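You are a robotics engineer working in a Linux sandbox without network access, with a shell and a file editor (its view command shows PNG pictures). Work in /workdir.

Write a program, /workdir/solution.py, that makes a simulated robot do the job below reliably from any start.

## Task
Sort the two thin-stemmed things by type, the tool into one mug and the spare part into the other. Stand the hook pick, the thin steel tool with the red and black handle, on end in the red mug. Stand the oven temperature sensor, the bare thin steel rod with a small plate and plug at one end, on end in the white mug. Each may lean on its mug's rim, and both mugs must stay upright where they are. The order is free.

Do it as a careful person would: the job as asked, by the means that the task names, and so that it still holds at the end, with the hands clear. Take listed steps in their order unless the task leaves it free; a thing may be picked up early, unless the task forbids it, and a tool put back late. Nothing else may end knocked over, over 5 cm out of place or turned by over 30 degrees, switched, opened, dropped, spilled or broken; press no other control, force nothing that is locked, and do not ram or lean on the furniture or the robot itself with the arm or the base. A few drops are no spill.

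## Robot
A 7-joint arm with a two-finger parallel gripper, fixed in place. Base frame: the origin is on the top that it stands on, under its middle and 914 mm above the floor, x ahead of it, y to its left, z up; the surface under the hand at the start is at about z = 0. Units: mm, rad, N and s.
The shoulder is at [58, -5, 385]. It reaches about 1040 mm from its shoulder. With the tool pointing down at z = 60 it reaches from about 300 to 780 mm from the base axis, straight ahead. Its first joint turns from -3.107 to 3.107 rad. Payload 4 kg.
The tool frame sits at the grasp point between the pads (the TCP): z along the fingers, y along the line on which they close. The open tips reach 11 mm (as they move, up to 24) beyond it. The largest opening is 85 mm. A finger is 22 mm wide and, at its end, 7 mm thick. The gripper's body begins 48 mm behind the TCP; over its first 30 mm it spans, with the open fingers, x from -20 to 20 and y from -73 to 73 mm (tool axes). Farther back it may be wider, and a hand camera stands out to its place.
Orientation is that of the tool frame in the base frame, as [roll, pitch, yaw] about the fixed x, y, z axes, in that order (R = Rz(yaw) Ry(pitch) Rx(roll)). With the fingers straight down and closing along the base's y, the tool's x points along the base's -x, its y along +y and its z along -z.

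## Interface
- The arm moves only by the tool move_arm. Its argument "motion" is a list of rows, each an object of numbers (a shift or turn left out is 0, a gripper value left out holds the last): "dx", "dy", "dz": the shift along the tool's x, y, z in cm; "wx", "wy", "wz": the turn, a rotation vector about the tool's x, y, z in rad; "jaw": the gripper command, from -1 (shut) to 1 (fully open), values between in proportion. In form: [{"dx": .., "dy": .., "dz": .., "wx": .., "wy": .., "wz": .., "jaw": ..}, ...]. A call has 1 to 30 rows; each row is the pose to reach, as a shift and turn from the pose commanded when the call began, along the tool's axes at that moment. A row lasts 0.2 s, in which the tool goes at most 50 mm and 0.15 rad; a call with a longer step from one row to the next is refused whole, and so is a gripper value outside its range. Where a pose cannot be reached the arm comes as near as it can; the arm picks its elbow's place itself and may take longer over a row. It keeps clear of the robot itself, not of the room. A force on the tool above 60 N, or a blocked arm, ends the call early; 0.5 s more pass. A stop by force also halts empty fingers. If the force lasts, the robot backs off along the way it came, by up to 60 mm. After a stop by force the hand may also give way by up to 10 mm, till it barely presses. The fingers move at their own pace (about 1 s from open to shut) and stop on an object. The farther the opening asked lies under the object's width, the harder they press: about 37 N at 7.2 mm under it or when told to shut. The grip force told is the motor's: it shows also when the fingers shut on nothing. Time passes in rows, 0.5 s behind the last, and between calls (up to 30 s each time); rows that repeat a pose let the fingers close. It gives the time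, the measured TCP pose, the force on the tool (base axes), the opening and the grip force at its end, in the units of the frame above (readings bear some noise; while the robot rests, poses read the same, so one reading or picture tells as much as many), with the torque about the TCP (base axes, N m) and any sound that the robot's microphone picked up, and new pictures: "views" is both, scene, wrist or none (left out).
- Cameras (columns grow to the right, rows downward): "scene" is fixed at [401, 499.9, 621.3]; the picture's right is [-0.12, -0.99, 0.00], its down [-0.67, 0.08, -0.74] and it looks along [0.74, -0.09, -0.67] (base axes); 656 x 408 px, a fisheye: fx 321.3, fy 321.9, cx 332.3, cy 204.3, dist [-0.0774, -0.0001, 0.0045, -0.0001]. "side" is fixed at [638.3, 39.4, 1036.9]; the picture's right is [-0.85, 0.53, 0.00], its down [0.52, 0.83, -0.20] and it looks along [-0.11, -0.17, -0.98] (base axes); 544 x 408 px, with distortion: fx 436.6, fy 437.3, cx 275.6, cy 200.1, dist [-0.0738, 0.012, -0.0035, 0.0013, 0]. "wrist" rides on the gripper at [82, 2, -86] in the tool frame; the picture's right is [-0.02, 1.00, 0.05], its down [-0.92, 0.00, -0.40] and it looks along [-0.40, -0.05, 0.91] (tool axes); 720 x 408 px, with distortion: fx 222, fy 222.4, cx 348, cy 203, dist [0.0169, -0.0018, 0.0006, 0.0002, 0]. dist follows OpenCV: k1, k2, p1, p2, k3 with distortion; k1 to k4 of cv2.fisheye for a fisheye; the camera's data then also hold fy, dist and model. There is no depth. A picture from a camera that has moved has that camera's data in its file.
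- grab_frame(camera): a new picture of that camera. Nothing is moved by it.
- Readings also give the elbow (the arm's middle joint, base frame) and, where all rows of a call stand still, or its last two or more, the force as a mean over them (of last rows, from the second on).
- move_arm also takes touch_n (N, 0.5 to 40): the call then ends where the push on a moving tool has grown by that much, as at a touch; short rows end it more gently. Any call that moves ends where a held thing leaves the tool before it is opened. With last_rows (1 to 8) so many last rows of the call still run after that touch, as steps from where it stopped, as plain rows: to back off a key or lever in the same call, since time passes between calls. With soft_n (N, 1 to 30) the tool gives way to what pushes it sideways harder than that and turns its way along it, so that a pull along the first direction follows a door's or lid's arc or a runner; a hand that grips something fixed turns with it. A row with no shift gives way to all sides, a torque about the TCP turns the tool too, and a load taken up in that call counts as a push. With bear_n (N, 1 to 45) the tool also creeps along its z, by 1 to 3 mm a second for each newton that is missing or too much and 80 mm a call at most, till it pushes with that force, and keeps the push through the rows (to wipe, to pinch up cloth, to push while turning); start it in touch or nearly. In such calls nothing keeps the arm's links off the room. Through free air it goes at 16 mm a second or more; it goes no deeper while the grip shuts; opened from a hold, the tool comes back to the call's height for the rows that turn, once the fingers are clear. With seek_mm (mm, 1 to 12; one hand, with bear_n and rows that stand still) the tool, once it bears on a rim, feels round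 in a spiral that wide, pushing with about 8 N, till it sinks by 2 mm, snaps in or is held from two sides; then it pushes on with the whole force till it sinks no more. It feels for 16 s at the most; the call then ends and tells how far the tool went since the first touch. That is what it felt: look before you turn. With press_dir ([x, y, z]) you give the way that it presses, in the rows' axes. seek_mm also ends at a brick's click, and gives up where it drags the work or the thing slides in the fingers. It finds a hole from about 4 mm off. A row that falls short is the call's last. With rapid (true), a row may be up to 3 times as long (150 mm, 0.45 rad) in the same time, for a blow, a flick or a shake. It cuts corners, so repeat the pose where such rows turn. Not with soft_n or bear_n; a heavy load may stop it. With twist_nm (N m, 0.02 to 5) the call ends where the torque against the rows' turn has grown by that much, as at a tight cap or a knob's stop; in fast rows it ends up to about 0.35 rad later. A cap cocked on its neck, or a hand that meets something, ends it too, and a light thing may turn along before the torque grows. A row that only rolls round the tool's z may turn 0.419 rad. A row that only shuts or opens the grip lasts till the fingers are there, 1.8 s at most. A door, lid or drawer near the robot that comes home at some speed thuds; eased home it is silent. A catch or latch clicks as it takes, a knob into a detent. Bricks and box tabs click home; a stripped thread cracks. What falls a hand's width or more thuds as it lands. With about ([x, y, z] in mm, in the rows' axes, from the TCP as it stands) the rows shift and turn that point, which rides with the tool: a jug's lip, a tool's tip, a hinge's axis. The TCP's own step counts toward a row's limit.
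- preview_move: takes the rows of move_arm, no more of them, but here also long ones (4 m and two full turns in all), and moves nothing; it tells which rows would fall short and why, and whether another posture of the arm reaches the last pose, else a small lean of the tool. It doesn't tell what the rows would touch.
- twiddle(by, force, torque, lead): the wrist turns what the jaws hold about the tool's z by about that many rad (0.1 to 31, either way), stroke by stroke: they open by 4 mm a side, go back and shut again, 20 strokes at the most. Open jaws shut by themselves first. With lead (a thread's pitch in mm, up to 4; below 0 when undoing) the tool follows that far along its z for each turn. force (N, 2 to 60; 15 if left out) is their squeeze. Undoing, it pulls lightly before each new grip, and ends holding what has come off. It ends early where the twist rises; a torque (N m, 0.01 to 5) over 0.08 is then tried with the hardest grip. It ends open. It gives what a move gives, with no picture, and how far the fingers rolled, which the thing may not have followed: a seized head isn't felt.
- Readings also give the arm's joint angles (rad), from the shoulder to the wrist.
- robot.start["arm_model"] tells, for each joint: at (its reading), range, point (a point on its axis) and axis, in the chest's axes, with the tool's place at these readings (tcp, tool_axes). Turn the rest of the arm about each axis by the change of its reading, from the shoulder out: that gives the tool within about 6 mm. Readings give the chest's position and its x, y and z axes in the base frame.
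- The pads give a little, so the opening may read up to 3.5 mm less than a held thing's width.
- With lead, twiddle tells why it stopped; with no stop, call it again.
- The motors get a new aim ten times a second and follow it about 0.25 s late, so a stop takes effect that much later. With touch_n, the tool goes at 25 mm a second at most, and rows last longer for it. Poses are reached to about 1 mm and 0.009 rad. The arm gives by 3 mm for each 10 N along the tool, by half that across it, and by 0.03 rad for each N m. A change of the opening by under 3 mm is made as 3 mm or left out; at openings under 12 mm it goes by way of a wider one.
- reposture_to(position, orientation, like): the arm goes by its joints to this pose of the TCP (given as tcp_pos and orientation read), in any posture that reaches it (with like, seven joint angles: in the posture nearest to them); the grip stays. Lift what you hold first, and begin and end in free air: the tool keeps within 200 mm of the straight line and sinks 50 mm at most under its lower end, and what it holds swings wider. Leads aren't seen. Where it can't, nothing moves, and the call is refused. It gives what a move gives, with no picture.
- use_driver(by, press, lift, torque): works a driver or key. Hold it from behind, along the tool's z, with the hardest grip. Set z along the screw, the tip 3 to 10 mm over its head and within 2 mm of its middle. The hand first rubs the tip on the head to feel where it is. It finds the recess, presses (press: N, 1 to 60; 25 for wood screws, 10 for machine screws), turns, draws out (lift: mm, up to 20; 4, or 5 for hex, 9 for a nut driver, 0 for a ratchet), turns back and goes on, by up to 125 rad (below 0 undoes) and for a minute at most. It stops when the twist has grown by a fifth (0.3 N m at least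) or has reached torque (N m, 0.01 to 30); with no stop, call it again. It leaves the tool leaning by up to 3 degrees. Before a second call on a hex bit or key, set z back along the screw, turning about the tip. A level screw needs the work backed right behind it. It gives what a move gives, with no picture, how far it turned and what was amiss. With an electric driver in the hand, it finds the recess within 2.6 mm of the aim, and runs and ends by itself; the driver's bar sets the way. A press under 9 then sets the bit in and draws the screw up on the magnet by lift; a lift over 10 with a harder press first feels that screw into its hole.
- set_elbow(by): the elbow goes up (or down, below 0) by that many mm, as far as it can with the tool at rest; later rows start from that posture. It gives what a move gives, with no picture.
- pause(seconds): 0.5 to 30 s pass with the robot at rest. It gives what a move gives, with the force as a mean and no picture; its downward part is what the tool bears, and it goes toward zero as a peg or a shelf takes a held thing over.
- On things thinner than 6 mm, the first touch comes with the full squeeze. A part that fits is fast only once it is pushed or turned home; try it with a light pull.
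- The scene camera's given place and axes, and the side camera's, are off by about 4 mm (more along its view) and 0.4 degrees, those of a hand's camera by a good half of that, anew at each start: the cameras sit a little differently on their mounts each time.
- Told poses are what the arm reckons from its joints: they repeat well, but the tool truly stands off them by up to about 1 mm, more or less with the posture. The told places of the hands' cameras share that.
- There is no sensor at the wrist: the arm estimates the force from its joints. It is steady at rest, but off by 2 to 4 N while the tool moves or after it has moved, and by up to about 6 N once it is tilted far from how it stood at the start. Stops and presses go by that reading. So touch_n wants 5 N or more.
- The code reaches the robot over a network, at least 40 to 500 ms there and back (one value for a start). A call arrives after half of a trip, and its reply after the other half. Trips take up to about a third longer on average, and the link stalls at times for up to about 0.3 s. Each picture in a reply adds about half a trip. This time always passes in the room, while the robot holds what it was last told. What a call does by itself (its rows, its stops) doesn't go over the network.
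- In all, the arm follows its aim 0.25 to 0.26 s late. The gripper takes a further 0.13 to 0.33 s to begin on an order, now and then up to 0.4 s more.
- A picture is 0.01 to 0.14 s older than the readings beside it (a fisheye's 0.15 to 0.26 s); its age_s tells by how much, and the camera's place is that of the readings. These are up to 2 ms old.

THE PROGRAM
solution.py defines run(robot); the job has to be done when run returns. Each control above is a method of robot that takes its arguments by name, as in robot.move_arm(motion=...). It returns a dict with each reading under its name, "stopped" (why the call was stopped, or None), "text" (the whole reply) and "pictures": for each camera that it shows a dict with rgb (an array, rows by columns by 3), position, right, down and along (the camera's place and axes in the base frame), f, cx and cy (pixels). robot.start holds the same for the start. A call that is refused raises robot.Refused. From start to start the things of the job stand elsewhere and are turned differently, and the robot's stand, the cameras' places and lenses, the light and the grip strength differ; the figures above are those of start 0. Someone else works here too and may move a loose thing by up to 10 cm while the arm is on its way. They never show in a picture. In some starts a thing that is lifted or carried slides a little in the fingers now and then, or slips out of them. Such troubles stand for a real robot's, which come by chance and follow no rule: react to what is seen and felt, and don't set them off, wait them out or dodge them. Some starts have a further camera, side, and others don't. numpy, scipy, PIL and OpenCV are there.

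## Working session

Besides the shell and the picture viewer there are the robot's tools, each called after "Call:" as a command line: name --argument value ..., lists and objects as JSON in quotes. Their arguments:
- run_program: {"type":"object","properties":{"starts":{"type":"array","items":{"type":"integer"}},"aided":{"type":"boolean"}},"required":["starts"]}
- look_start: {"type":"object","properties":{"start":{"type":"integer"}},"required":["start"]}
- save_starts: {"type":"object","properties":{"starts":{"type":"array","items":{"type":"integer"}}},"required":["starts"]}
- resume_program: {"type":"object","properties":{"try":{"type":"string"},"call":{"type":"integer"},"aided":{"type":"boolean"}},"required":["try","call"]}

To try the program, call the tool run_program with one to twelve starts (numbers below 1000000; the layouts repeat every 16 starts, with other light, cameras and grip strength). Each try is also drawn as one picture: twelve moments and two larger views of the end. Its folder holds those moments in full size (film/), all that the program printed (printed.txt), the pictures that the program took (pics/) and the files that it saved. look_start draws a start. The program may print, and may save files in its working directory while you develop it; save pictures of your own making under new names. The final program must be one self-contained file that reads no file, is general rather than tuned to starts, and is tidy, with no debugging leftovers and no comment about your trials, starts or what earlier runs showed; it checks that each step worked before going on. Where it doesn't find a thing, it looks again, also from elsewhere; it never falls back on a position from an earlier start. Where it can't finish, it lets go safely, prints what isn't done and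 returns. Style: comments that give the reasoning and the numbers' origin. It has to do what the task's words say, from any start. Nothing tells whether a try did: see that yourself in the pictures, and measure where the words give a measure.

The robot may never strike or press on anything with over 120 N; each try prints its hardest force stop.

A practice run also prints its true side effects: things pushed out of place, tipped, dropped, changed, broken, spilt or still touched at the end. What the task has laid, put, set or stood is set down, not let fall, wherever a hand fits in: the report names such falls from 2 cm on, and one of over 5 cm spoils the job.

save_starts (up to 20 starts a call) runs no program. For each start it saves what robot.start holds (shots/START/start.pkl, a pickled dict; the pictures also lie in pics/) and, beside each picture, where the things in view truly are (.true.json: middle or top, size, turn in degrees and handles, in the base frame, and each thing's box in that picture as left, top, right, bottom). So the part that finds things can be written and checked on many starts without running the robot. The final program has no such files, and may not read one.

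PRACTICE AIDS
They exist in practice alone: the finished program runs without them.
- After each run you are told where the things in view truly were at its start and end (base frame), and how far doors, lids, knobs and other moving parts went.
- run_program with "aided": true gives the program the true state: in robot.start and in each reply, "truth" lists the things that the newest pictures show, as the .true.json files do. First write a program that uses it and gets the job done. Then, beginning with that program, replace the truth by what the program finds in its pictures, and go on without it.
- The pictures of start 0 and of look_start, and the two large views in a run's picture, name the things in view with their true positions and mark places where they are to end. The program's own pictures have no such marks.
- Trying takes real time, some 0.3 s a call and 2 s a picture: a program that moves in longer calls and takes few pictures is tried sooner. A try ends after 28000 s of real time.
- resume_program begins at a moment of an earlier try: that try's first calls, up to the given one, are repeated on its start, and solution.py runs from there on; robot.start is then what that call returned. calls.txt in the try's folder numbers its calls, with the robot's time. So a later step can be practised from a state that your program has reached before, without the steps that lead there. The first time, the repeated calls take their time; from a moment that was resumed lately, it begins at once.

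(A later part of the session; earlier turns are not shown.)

Call:
run_program --starts '[100,101,102,103,104,105,106,107,108,109,110,111]'

```text
start 100: the program ran to its end; ended at 224 s after 97 calls; force stops 0; side effects: none; picture: runs/016_start100/film.png
truly, at the start (base frame, mm): hook pick middle [296.0, -499.0, 9.0], turned -130.0 degrees; mug middle [291.0, -214.0, 47.0], turned 150.0 degrees; oven temperature sensor middle [343.0, -635.0, 5.0], turned -140.0 degrees; mug middle [151.0, -344.0, 47.0], turned 146.0 degrees; direction switch middle [449.0, -260.0, 173.0], slid to -4.0 (shut -4.0, open 4.0); driver chuck middle [400.0, -191.0, 197.0], turned to 0.0 degrees (shut 0.0, open 360.0); driver trigger middle [435.0, -246.0, 154.0], slid to -0.0 (shut 0.0, open 7.0); impact driver middle [445.0, -262.0, 140.0], turned 123.0 degrees; battery pack release button middle [478.0, -313.0, 26.0], turned to -0.0 degrees (shut 0.0, open 14.0); battery pack middle [448.0, -266.0, 19.0], turned 123.0 degrees; range knob middle [442.0, -397.0, 13.0], turned -164.0 degrees; knob bezel middle [510.0, -379.0, 3.0], turned -172.0 degrees; range knob middle [479.0, -472.0, 13.0], turned 109.0 degrees; pliers middle [568.0, -469.0, 6.0], turned 102.0 degrees; pliers handle middle [592.0, -477.0, 6.0], turned to -0.0 degrees (shut 0.0, open 32.0); knob bezel middle [614.0, -422.0, 3.0], turned -98.0 degrees
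truly, at the end (base frame, mm): hook pick middle [281.0, -250.0, 108.0], turned -134.0 degrees; mug middle [291.0, -214.0, 47.0], turned 150.0 degrees; oven temperature sensor middle [138.0, -355.0, 88.0], turned 1.0 degrees; mug middle [151.0, -344.0, 47.0], turned 146.0 degrees; driver chuck middle [400.0, -191.0, 197.0], turned to 0.0 degrees (shut 0.0, open 360.0); direction switch middle [449.0, -260.0, 173.0], slid to -4.0 (shut -4.0, open 4.0); driver trigger middle [435.0, -246.0, 154.0], slid to -0.0 (shut 0.0, open 7.0); impact driver middle [445.0, -262.0, 140.0], turned 123.0 degrees; battery pack middle [448.0, -266.0, 19.0], turned 123.0 degrees; battery pack release button middle [478.0, -313.0, 26.0], turned to -0.0 degrees (shut 0.0, open 14.0)
truly, parts that move: direction switch slides from -4 (shut) to 4 (open) mm: -4 at the start, -4 to -4 on the way, -4 at the end; driver chuck turns from 0 (shut) to 360 (open) degrees: 0 at the start, 0 to 0 on the way, 0 at the end; driver trigger slides from 0 (shut) to 7 (open) mm: -0 at the start, -0 to -0 on the way, -0 at the end; battery pack release button turns from 0 (shut) to 14 (open) degrees: -0 at the start, -0 to -0 on the way, -0 at the end; pliers handle turns from 0 (shut) to 32 (open) degrees: -0 at the start, -0 to -0 on the way, -0 at the end; pan drawer slides from 0 (shut) to 400 (open) mm: 0 at the start, 0 to 0 on the way, 0 at the end; corkscrew button slides from 0 (shut) to 2 (open) mm: -0 at the start, -0 to -0 on the way, -0 at the end; frother whisk turns from 0 (shut) to 360 (open) degrees: 0 at the start, 0 to 0 on the way, 0 at the end

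start 101: the program ran to its end; ended at 285 s after 115 calls; force stops 0; side effects: none; picture: runs/016_start101/film.png
truly, at the start (base frame, mm): hook pick middle [679.0, -111.0, 6.0], turned -73.0 degrees; mug middle [507.0, 116.0, 44.0], turned -39.0 degrees; oven temperature sensor middle [834.0, -134.0, 2.0], turned -104.0 degrees; mug middle [496.0, -100.0, 44.0], turned 121.0 degrees; driver chuck middle [554.0, 147.0, 194.0], turned to -0.0 degrees (shut 0.0, open 360.0); driver trigger middle [618.0, 155.0, 151.0], slid to -0.0 (shut 0.0, open 7.0); direction switch middle [638.0, 161.0, 170.0], slid to -4.0 (shut -4.0, open 4.0); impact driver middle [638.0, 157.0, 137.0], turned -173.0 degrees; milk frother middle [361.0, -384.0, 165.0], turned 173.0 degrees; battery pack middle [642.0, 158.0, 16.0], turned -173.0 degrees; range knob middle [753.0, 21.0, 11.0], turned -113.0 degrees; battery pack release button middle [698.0, 165.0, 23.0], turned to -0.0 degrees (shut 0.0, open 14.0)
truly, at the end (base frame, mm): hook pick middle [456.0, 119.0, 104.0], turned -160.0 degrees; mug middle [507.0, 116.0, 44.0], turned -39.0 degrees; oven temperature sensor middle [492.0, -139.0, 85.0], turned 61.0 degrees; mug middle [496.0, -100.0, 44.0], turned 121.0 degrees; driver chuck middle [554.0, 147.0, 194.0], turned to -0.0 degrees (shut 0.0, open 360.0); direction switch middle [638.0, 161.0, 170.0], slid to -4.0 (shut -4.0, open 4.0); driver trigger middle [618.0, 155.0, 151.0], slid to -0.0 (shut 0.0, open 7.0); impact driver middle [638.0, 157.0, 137.0], turned -173.0 degrees; battery pack middle [642.0, 158.0, 16.0], turned -173.0 degrees
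truly, parts that move: driver chuck turns from 0 (shut) to 360 (open) degrees: -0 at the start, -0 to -0 on the way, -0 at the end; driver trigger slides from 0 (shut) to 7 (open) mm: -0 at the start, -0 to -0 on the way, -0 at the end; direction switch slides from -4 (shut) to 4 (open) mm: -4 at the start, -4 to -4 on the way, -4 at the end; battery pack release button turns from 0 (shut) to 14 (open) degrees: -0 at the start, -0 to -0 on the way, -0 at the end; pliers handle turns from 0 (shut) to 32 (open) degrees: -0 at the start, -0 to -0 on the way, -0 at the end; microwave start key slides from 0 (shut) to 2 (open) mm: -0 at the start, -0 to -0 on the way, -0 at the end; microwave nine key slides from 0 (shut) to 2 (open) mm: -0 at the start, -0 to -0 on the way, -0 at the end; pan drawer slides from 0 (shut) to 400 (open) mm: 0 at the start, 0 to 0 on the way, 0 at the end

start 102: the program ran to its end; ended at 337 s after 140 calls; force stops 0; side effects: none; picture: runs/016_start102/film.png
truly, at the start (base frame, mm): hook pick middle [607.0, -252.0, 9.0], turned -93.0 degrees; mug middle [449.0, 52.0, 46.0], turned 118.0 degrees; oven temperature sensor middle [699.0, -297.0, 4.0], turned 67.0 degrees; mug middle [390.0, -101.0, 46.0], turned 159.0 degrees; direction switch middle [607.0, 14.0, 173.0], slid to -4.0 (shut -4.0, open 4.0); driver chuck middle [542.0, -40.0, 197.0], turned to -0.0 degrees (shut 0.0, open 360.0); driver trigger middle [593.0, -1.0, 154.0], slid to -0.0 (shut 0.0, open 7.0); impact driver middle [609.0, 11.0, 139.0], turned -143.0 degrees; battery pack release button middle [657.0, 47.0, 26.0], turned to -0.0 degrees (shut 0.0, open 14.0); battery pack middle [612.0, 14.0, 19.0], turned -143.0 degrees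; knob bezel middle [693.0, -21.0, 3.0], turned -134.0 degrees
truly, at the end (base frame, mm): hook pick middle [438.0, 7.0, 109.0], turned -119.0 degrees; mug middle [449.0, 52.0, 46.0], turned 118.0 degrees; oven temperature sensor middle [402.0, -137.0, 89.0], turned 75.0 degrees; mug middle [390.0, -101.0, 46.0], turned 159.0 degrees; driver chuck middle [542.0, -40.0, 197.0], turned to -0.0 degrees (shut 0.0, open 360.0); direction switch middle [607.0, 14.0, 173.0], slid to -4.0 (shut -4.0, open 4.0); driver trigger middle [593.0, -1.0, 154.0], slid to -0.0 (shut 0.0, open 7.0); impact driver middle [609.0, 11.0, 139.0], turned -143.0 degrees
truly, parts that move: direction switch slides from -4 (shut) to 4 (open) mm: -4 at the start, -4 to -4 on the way, -4 at the end; driver chuck turns from 0 (shut) to 360 (open) degrees: -0 at the start, -0 to -0 on the way, -0 at the end; driver trigger slides from 0 (shut) to 7 (open) mm: -0 at the start, -0 to -0 on the way, -0 at the end; battery pack release button turns from 0 (shut) to 14 (open) degrees: -0 at the start, -0 to -0 on the way, -0 at the end; pliers handle turns from 0 (shut) to 32 (open) degrees: -0 at the start, -0 to -0 on the way, -0 at the end; pan drawer slides from 0 (shut) to 400 (open) mm: 0 at the start, 0 to 0 on the way, 0 at the end; frother whisk turns from 0 (shut) to 360 (open) degrees: 0 at the start, 0 to 0 on the way, 0 at the end; corkscrew button slides from 0 (shut) to 2 (open) mm: -0 at the start, -0 to -0 on the way, -0 at the end
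Looking again: the oven temperature sensor slipped out of the fingers.

start 103: the program ran to its end; ended at 296 s after 119 calls; force stops 0; side effects: none; picture: runs/016_start103/film.png
truly, at the start (base frame, mm): hook pick middle [215.0, -540.0, 3.0], turned -134.0 degrees; mug middle [271.0, -251.0, 40.0], turned 127.0 degrees; oven temperature sensor middle [358.0, -678.0, -1.0], turned 112.0 degrees; mug middle [117.0, -366.0, 40.0], turned 108.0 degrees; direction switch middle [407.0, -330.0, 167.0], slid to -4.0 (shut -4.0, open 4.0); driver chuck middle [325.0, -309.0, 191.0], turned to -0.0 degrees (shut 0.0, open 360.0); driver trigger middle [387.0, -328.0, 148.0], slid to -0.0 (shut 0.0, open 7.0); impact driver middle [405.0, -334.0, 133.0], turned 163.0 degrees
truly, at the end (base frame, mm): hook pick middle [260.0, -234.0, 99.0], turned 130.0 degrees; mug middle [271.0, -251.0, 40.0], turned 127.0 degrees; oven temperature sensor middle [100.0, -365.0, 83.0], turned -40.0 degrees; mug middle [117.0, -366.0, 40.0], turned 108.0 degrees; direction switch middle [407.0, -330.0, 167.0], slid to -4.0 (shut -4.0, open 4.0); driver chuck middle [325.0, -309.0, 191.0], turned to -0.0 degrees (shut 0.0, open 360.0); driver trigger middle [387.0, -328.0, 148.0], slid to -0.0 (shut 0.0, open 7.0); impact driver middle [405.0, -334.0, 133.0], turned 163.0 degrees; battery pack release button middle [463.0, -352.0, 20.0], turned to -0.0 degrees (shut 0.0, open 14.0); battery pack middle [410.0, -335.0, 13.0], turned 163.0 degrees
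truly, parts that move: direction switch slides from -4 (shut) to 4 (open) mm: -4 at the start, -4 to -4 on the way, -4 at the end; driver chuck turns from 0 (shut) to 360 (open) degrees: -0 at the start, -0 to -0 on the way, -0 at the end; driver trigger slides from 0 (shut) to 7 (open) mm: -0 at the start, -0 to -0 on the way, -0 at the end; battery pack release button turns from 0 (shut) to 14 (open) degrees: -0 at the start, -0 to -0 on the way, -0 at the end; pliers handle turns from 0 (shut) to 32 (open) degrees: -0 at the start, -0 to -0 on the way, -0 at the end; microwave fan key slides from 0 (shut) to 2 (open) mm: -0 at the start, -0 to -0 on the way, -0 at the end; microwave light key slides from 0 (shut) to 2 (open) mm: -0 at the start, -0 to -0 on the way, -0 at the end; pan drawer slides from 0 (shut) to 400 (open) mm: 0 at the start, 0 to 0 on the way, 0 at the end

start 104: the program ran to its end; ended at 305 s after 118 calls; force stops 0; side effects: none; picture: runs/016_start104/film.png
truly, at the start (base frame, mm): hook pick middle [311.0, -602.0, 5.0], turned -130.0 degrees; mug middle [357.0, -297.0, 42.0], turned 123.0 degrees; oven temperature sensor middle [295.0, -735.0, 1.0], turned 60.0 degrees; mug middle [155.0, -470.0, 42.0], turned 45.0 degrees; driver chuck middle [403.0, -415.0, 193.0], turned to -0.0 degrees (shut 0.0, open 360.0); direction switch middle [487.0, -406.0, 169.0], slid to -4.0 (shut -4.0, open 4.0); impact driver middle [487.0, -410.0, 136.0], turned -177.0 degrees; battery pack middle [492.0, -410.0, 15.0], turned -177.0 degrees; range knob middle [442.0, -514.0, 10.0], turned 148.0 degrees; knob bezel middle [510.0, -501.0, -1.0], turned 157.0 degrees; range knob middle [526.0, -582.0, 10.0], turned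 97.0 degrees
truly, at the end (base frame, mm): hook pick middle [330.0, -326.0, 104.0], turned -161.0 degrees; mug middle [357.0, -299.0, 42.0], turned 118.0 degrees; oven temperature sensor middle [128.0, -507.0, 84.0], turned 60.0 degrees; mug middle [155.0, -470.0, 42.0], turned 45.0 degrees; driver chuck middle [403.0, -415.0, 193.0], turned to -0.0 degrees (shut 0.0, open 360.0); direction switch middle [487.0, -406.0, 169.0], slid to -4.0 (shut -4.0, open 4.0); driver trigger middle [468.0, -412.0, 150.0], slid to -0.0 (shut 0.0, open 7.0); impact driver middle [487.0, -410.0, 136.0], turned -177.0 degrees
truly, parts that move: driver chuck turns from 0 (shut) to 360 (open) degrees: -0 at the start, -0 to -0 on the way, -0 at the end; direction switch slides from -4 (shut) to 4 (open) mm: -4 at the start, -4 to -4 on the way, -4 at the end; driver trigger slides from 0 (shut) to 7 (open) mm: -0 at the start, -0 to -0 on the way, -0 at the end; battery pack release button turns from 0 (shut) to 14 (open) degrees: -0 at the start, -0 to -0 on the way, -0 at the end; pliers handle turns from 0 (shut) to 32 (open) degrees: -0 at the start, -0 to -0 on the way, -0 at the end; microwave start key slides from 0 (shut) to 2 (open) mm: -0 at the start, -0 to -0 on the way, -0 at the end; microwave nine key slides from 0 (shut) to 2 (open) mm: -0 at the start, -0 to -0 on the way, -0 at the end; microwave zero key slides from 0 (shut) to 2 (open) mm: -0 at the start, -0 to -0 on the way, -0 at the end

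start 105: the program ran to its end; ended at 430 s after 189 calls; force stops 0; side effects: none; picture: runs/016_start105/film.png
truly, at the start (base frame, mm): hook pick middle [648.0, -253.0, 6.0], turned -79.0 degrees; mug middle [507.0, -25.0, 43.0], turned -64.0 degrees; oven temperature sensor middle [745.0, -285.0, 2.0], turned 101.0 degrees; mug middle [443.0, -254.0, 43.0], turned -166.0 degrees; driver chuck middle [543.0, 33.0, 194.0], turned to -0.0 degrees (shut 0.0, open 360.0); impact driver middle [624.0, 11.0, 136.0], turned 165.0 degrees; battery pack middle [629.0, 10.0, 16.0], turned 165.0 degrees; knob bezel middle [739.0, 27.0, 0.0], turned -168.0 degrees; range knob middle [735.0, -60.0, 11.0], turned -150.0 degrees
truly, at the end (base frame, mm): hook pick middle [465.0, -22.0, 104.0], turned -161.0 degrees; mug middle [507.0, -25.0, 43.0], turned -64.0 degrees; oven temperature sensor middle [467.0, -276.0, 84.0], turned 105.0 degrees; mug middle [443.0, -254.0, 43.0], turned -166.0 degrees; driver chuck middle [543.0, 33.0, 194.0], turned to -0.0 degrees (shut 0.0, open 360.0); direction switch middle [626.0, 15.0, 170.0], slid to -4.0 (shut -4.0, open 4.0); driver trigger middle [605.0, 16.0, 151.0], slid to -0.0 (shut 0.0, open 7.0); impact driver middle [624.0, 11.0, 136.0], turned 165.0 degrees; battery pack middle [629.0, 10.0, 16.0], turned 165.0 degrees
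truly, parts that move: driver chuck turns from 0 (shut) to 360 (open) degrees: -0 at the start, -0 to -0 on the way, -0 at the end; direction switch slides from -4 (shut) to 4 (open) mm: -4 at the start, -4 to -4 on the way, -4 at the end; driver trigger slides from 0 (shut) to 7 (open) mm: -0 at the start, -0 to -0 on the way, -0 at the end; microwave start key slides from 0 (shut) to 2 (open) mm: -0 at the start, -0 to -0 on the way, -0 at the end; microwave nine key slides from 0 (shut) to 2 (open) mm: -0 at the start, -0 to -0 on the way, -0 at the end; microwave six key slides from 0 (shut) to 2 (open) mm: -0 at the start, -0 to -0 on the way, -0 at the end; microwave zero key slides from 0 (shut) to 2 (open) mm: -0 at the start, -0 to -0 on the way, -0 at the end; microwave eight key slides from 0 (shut) to 2 (open) mm: -0 at the start, -0 to -0 on the way, -0 at the end
Looking again: the oven temperature sensor slipped out of the fingers.
Looking again: the hook pick slipped out of the fingers.
Looking again: the hook pick slipped out of the fingers.

start 106: the program ran to its end; ended at 363 s after 147 calls; force stops 0; side effects: none; picture: runs/016_start106/film.png
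truly, at the start (base frame, mm): hook pick middle [675.0, -128.0, 9.0], turned -66.0 degrees; mug middle [474.0, 96.0, 46.0], turned -177.0 degrees; oven temperature sensor middle [833.0, -194.0, 5.0], turned 101.0 degrees; mug middle [453.0, -46.0, 46.0], turned 55.0 degrees; driver chuck middle [588.0, 92.0, 197.0], turned to -0.0 degrees (shut 0.0, open 360.0); driver trigger middle [636.0, 136.0, 154.0], slid to -0.0 (shut 0.0, open 7.0); direction switch middle [648.0, 152.0, 173.0], slid to -4.0 (shut -4.0, open 4.0); impact driver middle [650.0, 149.0, 140.0], turned -138.0 degrees; milk frother middle [344.0, -398.0, 168.0], turned -155.0 degrees; range knob middle [692.0, 64.0, 13.0], turned -175.0 degrees; battery pack middle [654.0, 152.0, 19.0], turned -138.0 degrees
truly, at the end (base frame, mm): hook pick middle [498.0, 60.0, 106.0], turned -83.0 degrees; mug middle [474.0, 96.0, 46.0], turned -177.0 degrees; oven temperature sensor middle [472.0, -72.0, 91.0], turned 170.0 degrees; mug middle [453.0, -46.0, 46.0], turned 55.0 degrees; driver chuck middle [588.0, 92.0, 197.0], turned to -0.0 degrees (shut 0.0, open 360.0); direction switch middle [648.0, 152.0, 173.0], slid to -4.0 (shut -4.0, open 4.0); driver trigger middle [636.0, 136.0, 154.0], slid to -0.0 (shut 0.0, open 7.0); impact driver middle [650.0, 149.0, 140.0], turned -138.0 degrees
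truly, parts that move: driver chuck turns from 0 (shut) to 360 (open) degrees: -0 at the start, -0 to -0 on the way, -0 at the end; driver trigger slides from 0 (shut) to 7 (open) mm: -0 at the start, -0 to -0 on the way, -0 at the end; direction switch slides from -4 (shut) to 4 (open) mm: -4 at the start, -4 to -4 on the way, -4 at the end; frother button slides from 0 (shut) to 2 (open) mm: -0 at the start, -0 to -0 on the way, -0 at the end; battery pack release button turns from 0 (shut) to 14 (open) degrees: -0 at the start, -0 to -0 on the way, -0 at the end; pliers handle turns from 0 (shut) to 32 (open) degrees: -0 at the start, -0 to -0 on the way, -0 at the end; microwave start key slides from 0 (shut) to 2 (open) mm: -0 at the start, -0 to -0 on the way, -0 at the end; microwave nine key slides from 0 (shut) to 2 (open) mm: -0 at the start, -0 to -0 on the way, -0 at the end
Looking again: the oven temperature sensor slipped out of the fingers.

start 107: the program ran to its end; ended at 442 s after 177 calls; force stops 0; side effects: none; picture: runs/016_start107/film.png
truly, at the start (base frame, mm): hook pick middle [656.0, -128.0, 4.0], turned -57.0 degrees; mug middle [475.0, 64.0, 41.0], turned -70.0 degrees; oven temperature sensor middle [807.0, -199.0, 0.0], turned 79.0 degrees; mug middle [448.0, -105.0, 41.0], turned -174.0 degrees; driver chuck middle [589.0, 80.0, 192.0], turned to -0.0 degrees (shut 0.0, open 360.0); driver trigger middle [637.0, 123.0, 149.0], slid to -0.0 (shut 0.0, open 7.0); direction switch middle [650.0, 139.0, 168.0], slid to -4.0 (shut -4.0, open 4.0); impact driver middle [652.0, 136.0, 134.0], turned -138.0 degrees; range knob middle [684.0, 43.0, 9.0], turned -131.0 degrees; battery pack middle [655.0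, 139.0, 14.0], turned -138.0 degrees; corkscrew button middle [238.0, -356.0, 215.0], slid to -0.0 (shut 0.0, open 2.0); milk frother middle [331.0, -408.0, 163.0], turned 137.0 degrees; electric corkscrew middle [251.0, -367.0, 158.0], turned -131.0 degrees; knob bezel middle [722.0, 105.0, -2.0], turned -137.0 degrees; range knob middle [771.0, 35.0, 9.0], turned -167.0 degrees
truly, at the end (base frame, mm): hook pick middle [451.0, 49.0, 104.0], turned -115.0 degrees; mug middle [475.0, 64.0, 41.0], turned -70.0 degrees; oven temperature sensor middle [482.0, -127.0, 84.0], turned 120.0 degrees; mug middle [448.0, -105.0, 41.0], turned -174.0 degrees; driver chuck middle [589.0, 80.0, 192.0], turned to -0.0 degrees (shut 0.0, open 360.0); direction switch middle [650.0, 139.0, 168.0], slid to -4.0 (shut -4.0, open 4.0); driver trigger middle [637.0, 123.0, 149.0], slid to -0.0 (shut 0.0, open 7.0); impact driver middle [652.0, 136.0, 134.0], turned -138.0 degrees; battery pack middle [655.0, 139.0, 14.0], turned -138.0 degrees
truly, parts that move: driver chuck turns from 0 (shut) to 360 (open) degrees: -0 at the start, -0 to -0 on the way, -0 at the end; driver trigger slides from 0 (shut) to 7 (open) mm: -0 at the start, -0 to -0 on the way, -0 at the end; direction switch slides from -4 (shut) to 4 (open) mm: -4 at the start, -4 to -4 on the way, -4 at the end; corkscrew button slides from 0 (shut) to 2 (open) mm: -0 at the start, -0 to -0 on the way, -0 at the end; battery pack release button turns from 0 (shut) to 14 (open) degrees: -0 at the start, -0 to -0 on the way, -0 at the end; microwave start key slides from 0 (shut) to 2 (open) mm: -0 at the start, -0 to -0 on the way, -0 at the end; microwave nine key slides from 0 (shut) to 2 (open) mm: -0 at the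 start, -0 to -0 on the way, -0 at the end; microwave zero key slides from 0 (shut) to 2 (open) mm: -0 at the start, -0 to -0 on the way, -0 at the end
Looking again: the oven temperature sensor slipped out of the fingers.
Looking again: the oven temperature sensor slipped out of the fingers.
Looking again: the hook pick slipped out of the fingers.

start 108: the program ran to its end; ended at 507 s after 197 calls; force stops 0; side effects: none; picture: runs/016_start108/film.png
truly, at the start (base frame, mm): hook pick middle [701.0, -162.0, 9.0], turned -51.0 degrees; mug middle [494.0, 21.0, 47.0], turned 49.0 degrees; oven temperature sensor middle [863.0, -238.0, 5.0], turned 106.0 degrees; mug middle [472.0, -128.0, 47.0], turned -177.0 degrees; driver chuck middle [602.0, 29.0, 197.0], turned to -0.0 degrees (shut 0.0, open 360.0); direction switch middle [656.0, 94.0, 173.0], slid to -4.0 (shut -4.0, open 4.0); driver trigger middle [646.0, 76.0, 154.0], slid to -0.0 (shut 0.0, open 7.0); impact driver middle [659.0, 91.0, 140.0], turned -133.0 degrees; battery pack middle [662.0, 94.0, 19.0], turned -133.0 degrees
truly, at the end (base frame, mm): hook pick middle [490.0, -29.0, 108.0], turned -80.0 degrees; mug middle [494.0, 21.0, 47.0], turned 49.0 degrees; oven temperature sensor middle [505.0, -146.0, 83.0], turned 121.0 degrees; mug middle [473.0, -128.0, 47.0], turned -178.0 degrees; driver chuck middle [602.0, 29.0, 197.0], turned to -0.0 degrees (shut 0.0, open 360.0); direction switch middle [656.0, 94.0, 173.0], slid to -4.0 (shut -4.0, open 4.0); driver trigger middle [646.0, 76.0, 154.0], slid to -0.0 (shut 0.0, open 7.0); impact driver middle [659.0, 91.0, 140.0], turned -133.0 degrees
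truly, parts that move: driver chuck turns from 0 (shut) to 360 (open) degrees: -0 at the start, -0 to -0 on the way, -0 at the end; direction switch slides from -4 (shut) to 4 (open) mm: -4 at the start, -4 to -4 on the way, -4 at the end; driver trigger slides from 0 (shut) to 7 (open) mm: -0 at the start, -0 to -0 on the way, -0 at the end; battery pack release button turns from 0 (shut) to 14 (open) degrees: -0 at the start, -0 to -0 on the way, -0 at the end; microwave start key slides from 0 (shut) to 2 (open) mm: -0 at the start, -0 to -0 on the way, -0 at the end; microwave nine key slides from 0 (shut) to 2 (open) mm: -0 at the start, -0 to -0 on the way, -0 at the end; microwave zero key slides from 0 (shut) to 2 (open) mm: -0 at the start, -0 to -0 on the way, -0 at the end; microwave eight key slides from 0 (shut) to 2 (open) mm: -0 at the start, -0 to -0 on the way, -0 at the end
Looking again: the oven temperature sensor is not where it was.
Looking again: the oven temperature sensor slipped out of the fingers.
Looking again: the oven temperature sensor slipped out of the fingers.
Looking again: the oven temperature sensor slipped out of the fingers.
Looking again: a move ended early: the held thing left the tool; the commanded pose is now the measured one.

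start 109: the program ran to its end; ended at 311 s after 115 calls; force stops 0; side effects: none; picture: runs/016_start109/film.png
truly, at the start (base frame, mm): hook pick middle [642.0, -176.0, 0.0], turned -63.0 degrees; mug middle [446.0, -11.0, 38.0], turned -122.0 degrees; oven temperature sensor middle [846.0, -213.0, -4.0], turned 83.0 degrees; mug middle [432.0, -143.0, 38.0], turned -177.0 degrees; driver chuck middle [580.0, 36.0, 188.0], turned to -0.0 degrees (shut 0.0, open 360.0); driver trigger middle [630.0, 77.0, 145.0], slid to -0.0 (shut 0.0, open 7.0); impact driver middle [645.0, 90.0, 131.0], turned -141.0 degrees
truly, at the end (base frame, mm): hook pick middle [441.0, -30.0, 97.0], turned -112.0 degrees; mug middle [446.0, -10.0, 38.0], turned -122.0 degrees; oven temperature sensor middle [425.0, -158.0, 81.0], turned 30.0 degrees; mug middle [432.0, -143.0, 38.0], turned -177.0 degrees; driver chuck middle [580.0, 36.0, 188.0], turned to -0.0 degrees (shut 0.0, open 360.0); direction switch middle [643.0, 93.0, 164.0], slid to -4.0 (shut -4.0, open 4.0); driver trigger middle [630.0, 77.0, 145.0], slid to -0.0 (shut 0.0, open 7.0); impact driver middle [645.0, 90.0, 131.0], turned -141.0 degrees
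truly, parts that move: driver chuck turns from 0 (shut) to 360 (open) degrees: -0 at the start, -0 to -0 on the way, -0 at the end; driver trigger slides from 0 (shut) to 7 (open) mm: -0 at the start, -0 to -0 on the way, -0 at the end; direction switch slides from -4 (shut) to 4 (open) mm: -4 at the start, -4 to -4 on the way, -4 at the end; battery pack release button turns from 0 (shut) to 14 (open) degrees: -0 at the start, -0 to -0 on the way, -0 at the end; microwave start key slides from 0 (shut) to 2 (open) mm: -0 at the start, -0 to -0 on the way, -0 at the end; microwave nine key slides from 0 (shut) to 2 (open) mm: -0 at the start, -0 to -0 on the way, -0 at the end; microwave six key slides from 0 (shut) to 2 (open) mm: -0 at the start, -0 to -0 on the way, -0 at the end; microwave zero key slides from 0 (shut) to 2 (open) mm: -0 at the start, -0 to -0 on the way, -0 at the end

start 110: the program ran to its end; ended at 339 s after 133 calls; force stops 0; side effects: none; picture: runs/016_start110/film.png
truly, at the start (base frame, mm): hook pick middle [319.0, -487.0, 7.0], turned -124.0 degrees; mug middle [327.0, -205.0, 44.0], turned -53.0 degrees; oven temperature sensor middle [380.0, -635.0, 3.0], turned 158.0 degrees; mug middle [146.0, -338.0, 44.0], turned 60.0 degrees; driver chuck middle [381.0, -257.0, 195.0], turned to -0.0 degrees (shut 0.0, open 360.0); direction switch middle [465.0, -271.0, 171.0], slid to -4.0 (shut -4.0, open 4.0); impact driver middle [463.0, -275.0, 138.0], turned 168.0 degrees; battery pack middle [468.0, -276.0, 17.0], turned 168.0 degrees
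truly, at the end (base frame, mm): hook pick middle [279.0, -183.0, 103.0], turned 169.0 degrees; mug middle [327.0, -205.0, 44.0], turned -53.0 degrees; oven temperature sensor middle [113.0, -367.0, 85.0], turned 30.0 degrees; mug middle [146.0, -338.0, 44.0], turned 60.0 degrees; direction switch middle [465.0, -271.0, 171.0], slid to -4.0 (shut -4.0, open 4.0); driver chuck middle [381.0, -257.0, 195.0], turned to -0.0 degrees (shut 0.0, open 360.0); driver trigger middle [444.0, -271.0, 152.0], slid to -0.0 (shut 0.0, open 7.0); impact driver middle [463.0, -275.0, 138.0], turned 168.0 degrees; battery pack release button middle [523.0, -288.0, 24.0], turned to -0.0 degrees (shut 0.0, open 14.0); battery pack middle [468.0, -276.0, 17.0], turned 168.0 degrees
truly, parts that move: driver chuck turns from 0 (shut) to 360 (open) degrees: -0 at the start, -0 to -0 on the way, -0 at the end; direction switch slides from -4 (shut) to 4 (open) mm: -4 at the start, -4 to -4 on the way, -4 at the end; battery pack release button turns from 0 (shut) to 14 (open) degrees: -0 at the start, -0 to -0 on the way, -0 at the end; pliers handle turns from 0 (shut) to 32 (open) degrees: 0 at the start, 0 to 0 on the way, 0 at the end; pan drawer slides from 0 (shut) to 400 (open) mm: 0 at the start, 0 to 0 on the way, 0 at the end; corkscrew button slides from 0 (shut) to 2 (open) mm: -0 at the start, -0 to -0 on the way, -0 at the end; mixer whisk turns from 0 (shut) to 360 (open) degrees: -0 at the start, -0 to -0 on the way, -0 at the end; mixer head turns from 0 (shut) to 45 (open) degrees: -0 at the start, -0 to -0 on the way, -0 at the end
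Looking again: the oven temperature sensor is not where it was.

start 111: the program ran to its end; ended at 221 s after 95 calls; force stops 0; side effects: none; picture: runs/016_start111/film.png
truly, at the start (base frame, mm): hook pick middle [559.0, -212.0, 7.0], turned -86.0 degrees; mug middle [379.0, -43.0, 45.0], turned -119.0 degrees; oven temperature sensor middle [740.0, -220.0, 3.0], turned -106.0 degrees; mug middle [354.0, -166.0, 45.0], turned 180.0 degrees; driver chuck middle [464.0, 29.0, 195.0], turned to -0.0 degrees (shut 0.0, open 360.0); direction switch middle [547.0, 45.0, 171.0], slid to -4.0 (shut -4.0, open 4.0); driver trigger middle [528.0, 39.0, 152.0], slid to -0.0 (shut 0.0, open 7.0); impact driver middle [547.0, 41.0, 138.0], turned -172.0 degrees; battery pack middle [551.0, 42.0, 17.0], turned -172.0 degrees; range knob middle [622.0, -76.0, 12.0], turned -149.0 degrees; knob bezel middle [653.0, 25.0, 1.0], turned -130.0 degrees; range knob middle [700.0, -27.0, 12.0], turned 138.0 degrees
truly, at the end (base frame, mm): hook pick middle [350.0, -34.0, 103.0], turned -167.0 degrees; mug middle [379.0, -43.0, 45.0], turned -119.0 degrees; oven temperature sensor middle [351.0, -184.0, 86.0], turned 30.0 degrees; mug middle [354.0, -166.0, 45.0], turned 180.0 degrees; driver chuck middle [464.0, 29.0, 195.0], turned to -0.0 degrees (shut 0.0, open 360.0); direction switch middle [547.0, 45.0, 171.0], slid to -4.0 (shut -4.0, open 4.0); driver trigger middle [528.0, 39.0, 152.0], slid to -0.0 (shut 0.0, open 7.0); impact driver middle [547.0, 41.0, 138.0], turned -172.0 degrees; battery pack middle [551.0, 42.0, 17.0], turned -172.0 degrees; battery pack release button middle [607.0, 50.0, 24.0], turned to -0.0 degrees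 (shut 0.0, open 14.0)
truly, parts that move: driver chuck turns from 0 (shut) to 360 (open) degrees: -0 at the start, -0 to -0 on the way, -0 at the end; direction switch slides from -4 (shut) to 4 (open) mm: -4 at the start, -4 to -4 on the way, -4 at the end; driver trigger slides from 0 (shut) to 7 (open) mm: -0 at the start, -0 to -0 on the way, -0 at the end; microwave start key slides from 0 (shut) to 2 (open) mm: -0 at the start, -0 to -0 on the way, -0 at the end; microwave nine key slides from 0 (shut) to 2 (open) mm: -0 at the start, -0 to -0 on the way, -0 at the end; microwave six key slides from 0 (shut) to 2 (open) mm: -0 at the start, -0 to -0 on the way, -0 at the end; microwave zero key slides from 0 (shut) to 2 (open) mm: -0 at the start, -0 to -0 on the way, -0 at the end; microwave eight key slides from 0 (shut) to 2 (open) mm: -0 at the start, -0 to -0 on the way, -0 at the end
```

View /workdir/runs/016_start108/film.png

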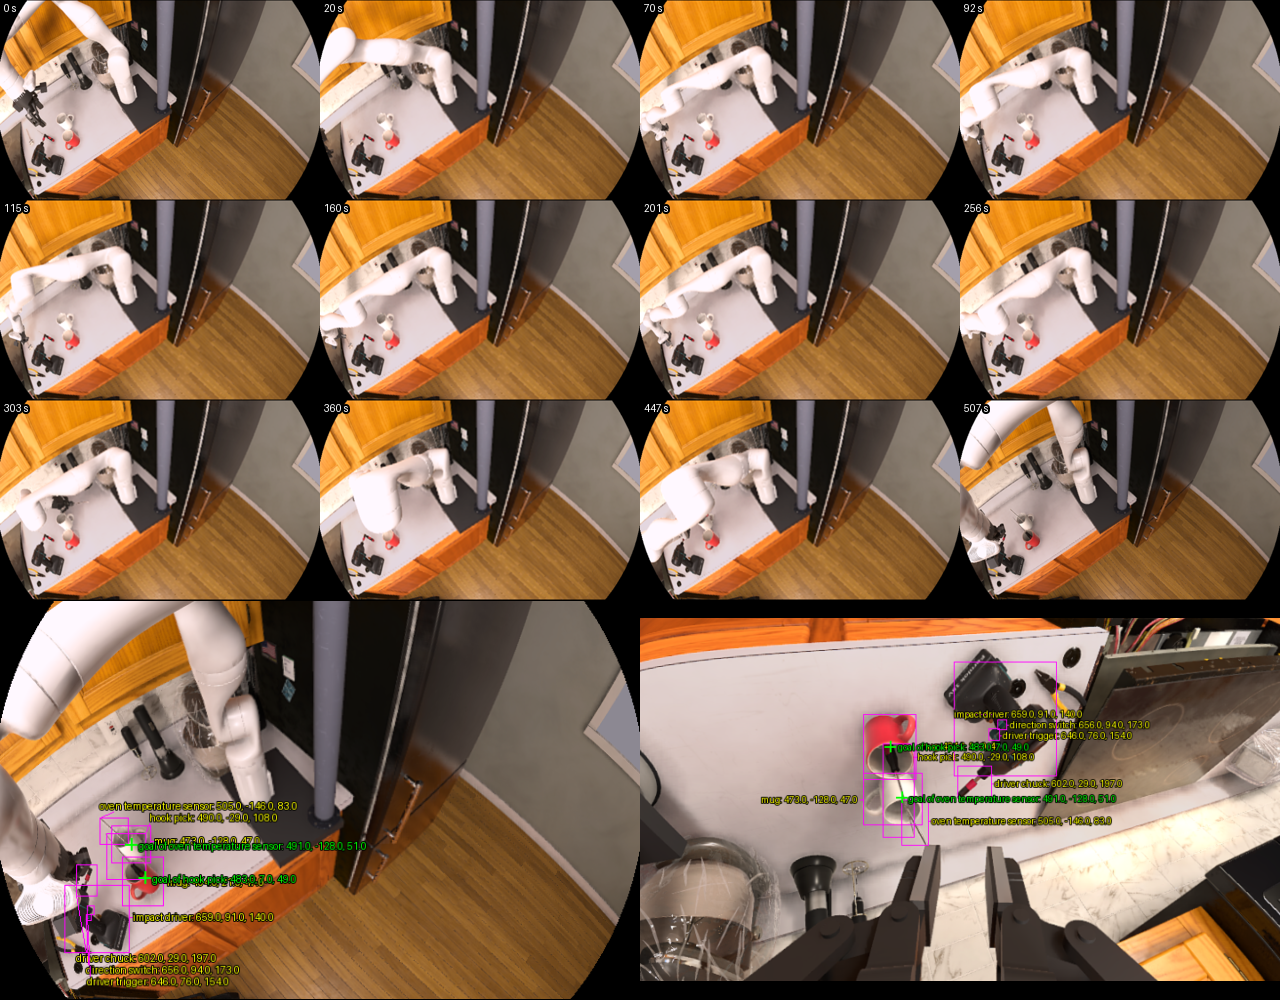

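```bash
cd /workdir && ls runs/016_start108 runs/016_start108/film; ls runs/016_start108/pics | tail -8; for i in $(seq 100 111); do echo $i; cat runs/016_start$i/printed.txt; done
```

```text
runs/016_start108:
calls.txt
film
film.png
pics
printed.txt
solution.py

runs/016_start108/film:
00_0s.png
01_20s.png
02_70s.png
03_92s.png
04_115s.png
05_160s.png
06_201s.png
07_256s.png
08_303s.png
09_360s.png
10_447s.png
11_507s.png
224_wrist.json
224_wrist.png
226_wrist.json
226_wrist.png
230_wrist.json
230_wrist.png
233_wrist.json
233_wrist.png
100
101
102
Looking again: the oven temperature sensor slipped out of the fingers.
103
104
105
Looking again: the oven temperature sensor slipped out of the fingers.
Looking again: the hook pick slipped out of the fingers.
Looking again: the hook pick slipped out of the fingers.
106
Looking again: the oven temperature sensor slipped out of the fingers.
107
Looking again: the oven temperature sensor slipped out of the fingers.
Looking again: the oven temperature sensor slipped out of the fingers.
Looking again: the hook pick slipped out of the fingers.
108
Looking again: the oven temperature sensor is not where it was.
Looking again: the oven temperature sensor slipped out of the fingers.
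Looking again: the oven temperature sensor slipped out of the fingers.
Looking again: the oven temperature sensor slipped out of the fingers.
Looking again: a move ended early: the held thing left the tool; the commanded pose is now the measured one.
109
110
Looking again: the oven temperature sensor is not where it was.
111
```

```bash
cd /workdir && cat > sheet.py <<'E'
import sys,glob,cv2,numpy as np
pre=sys.argv[1]
ims=[]
for d in sorted(glob.glob(f'runs/{pre}_start*')):
    p=sorted(glob.glob(d+'/pics/*_wrist.png'))[-2]
    im=cv2.imread(p)[20:300,170:550].copy()
    cv2.putText(im,d.split('start')[1],(5,20),0,0.7,(255,0,0),2)
    ims.append(im)
while len(ims)%4: ims.append(np.zeros_like(ims[0]))
cv2.imwrite('v/sheet.png',np.vstack([np.hstack(ims[i:i+4]) for i in range(0,len(ims),4)]))
E
python sheet.py 016
```

```text
(no output)
```

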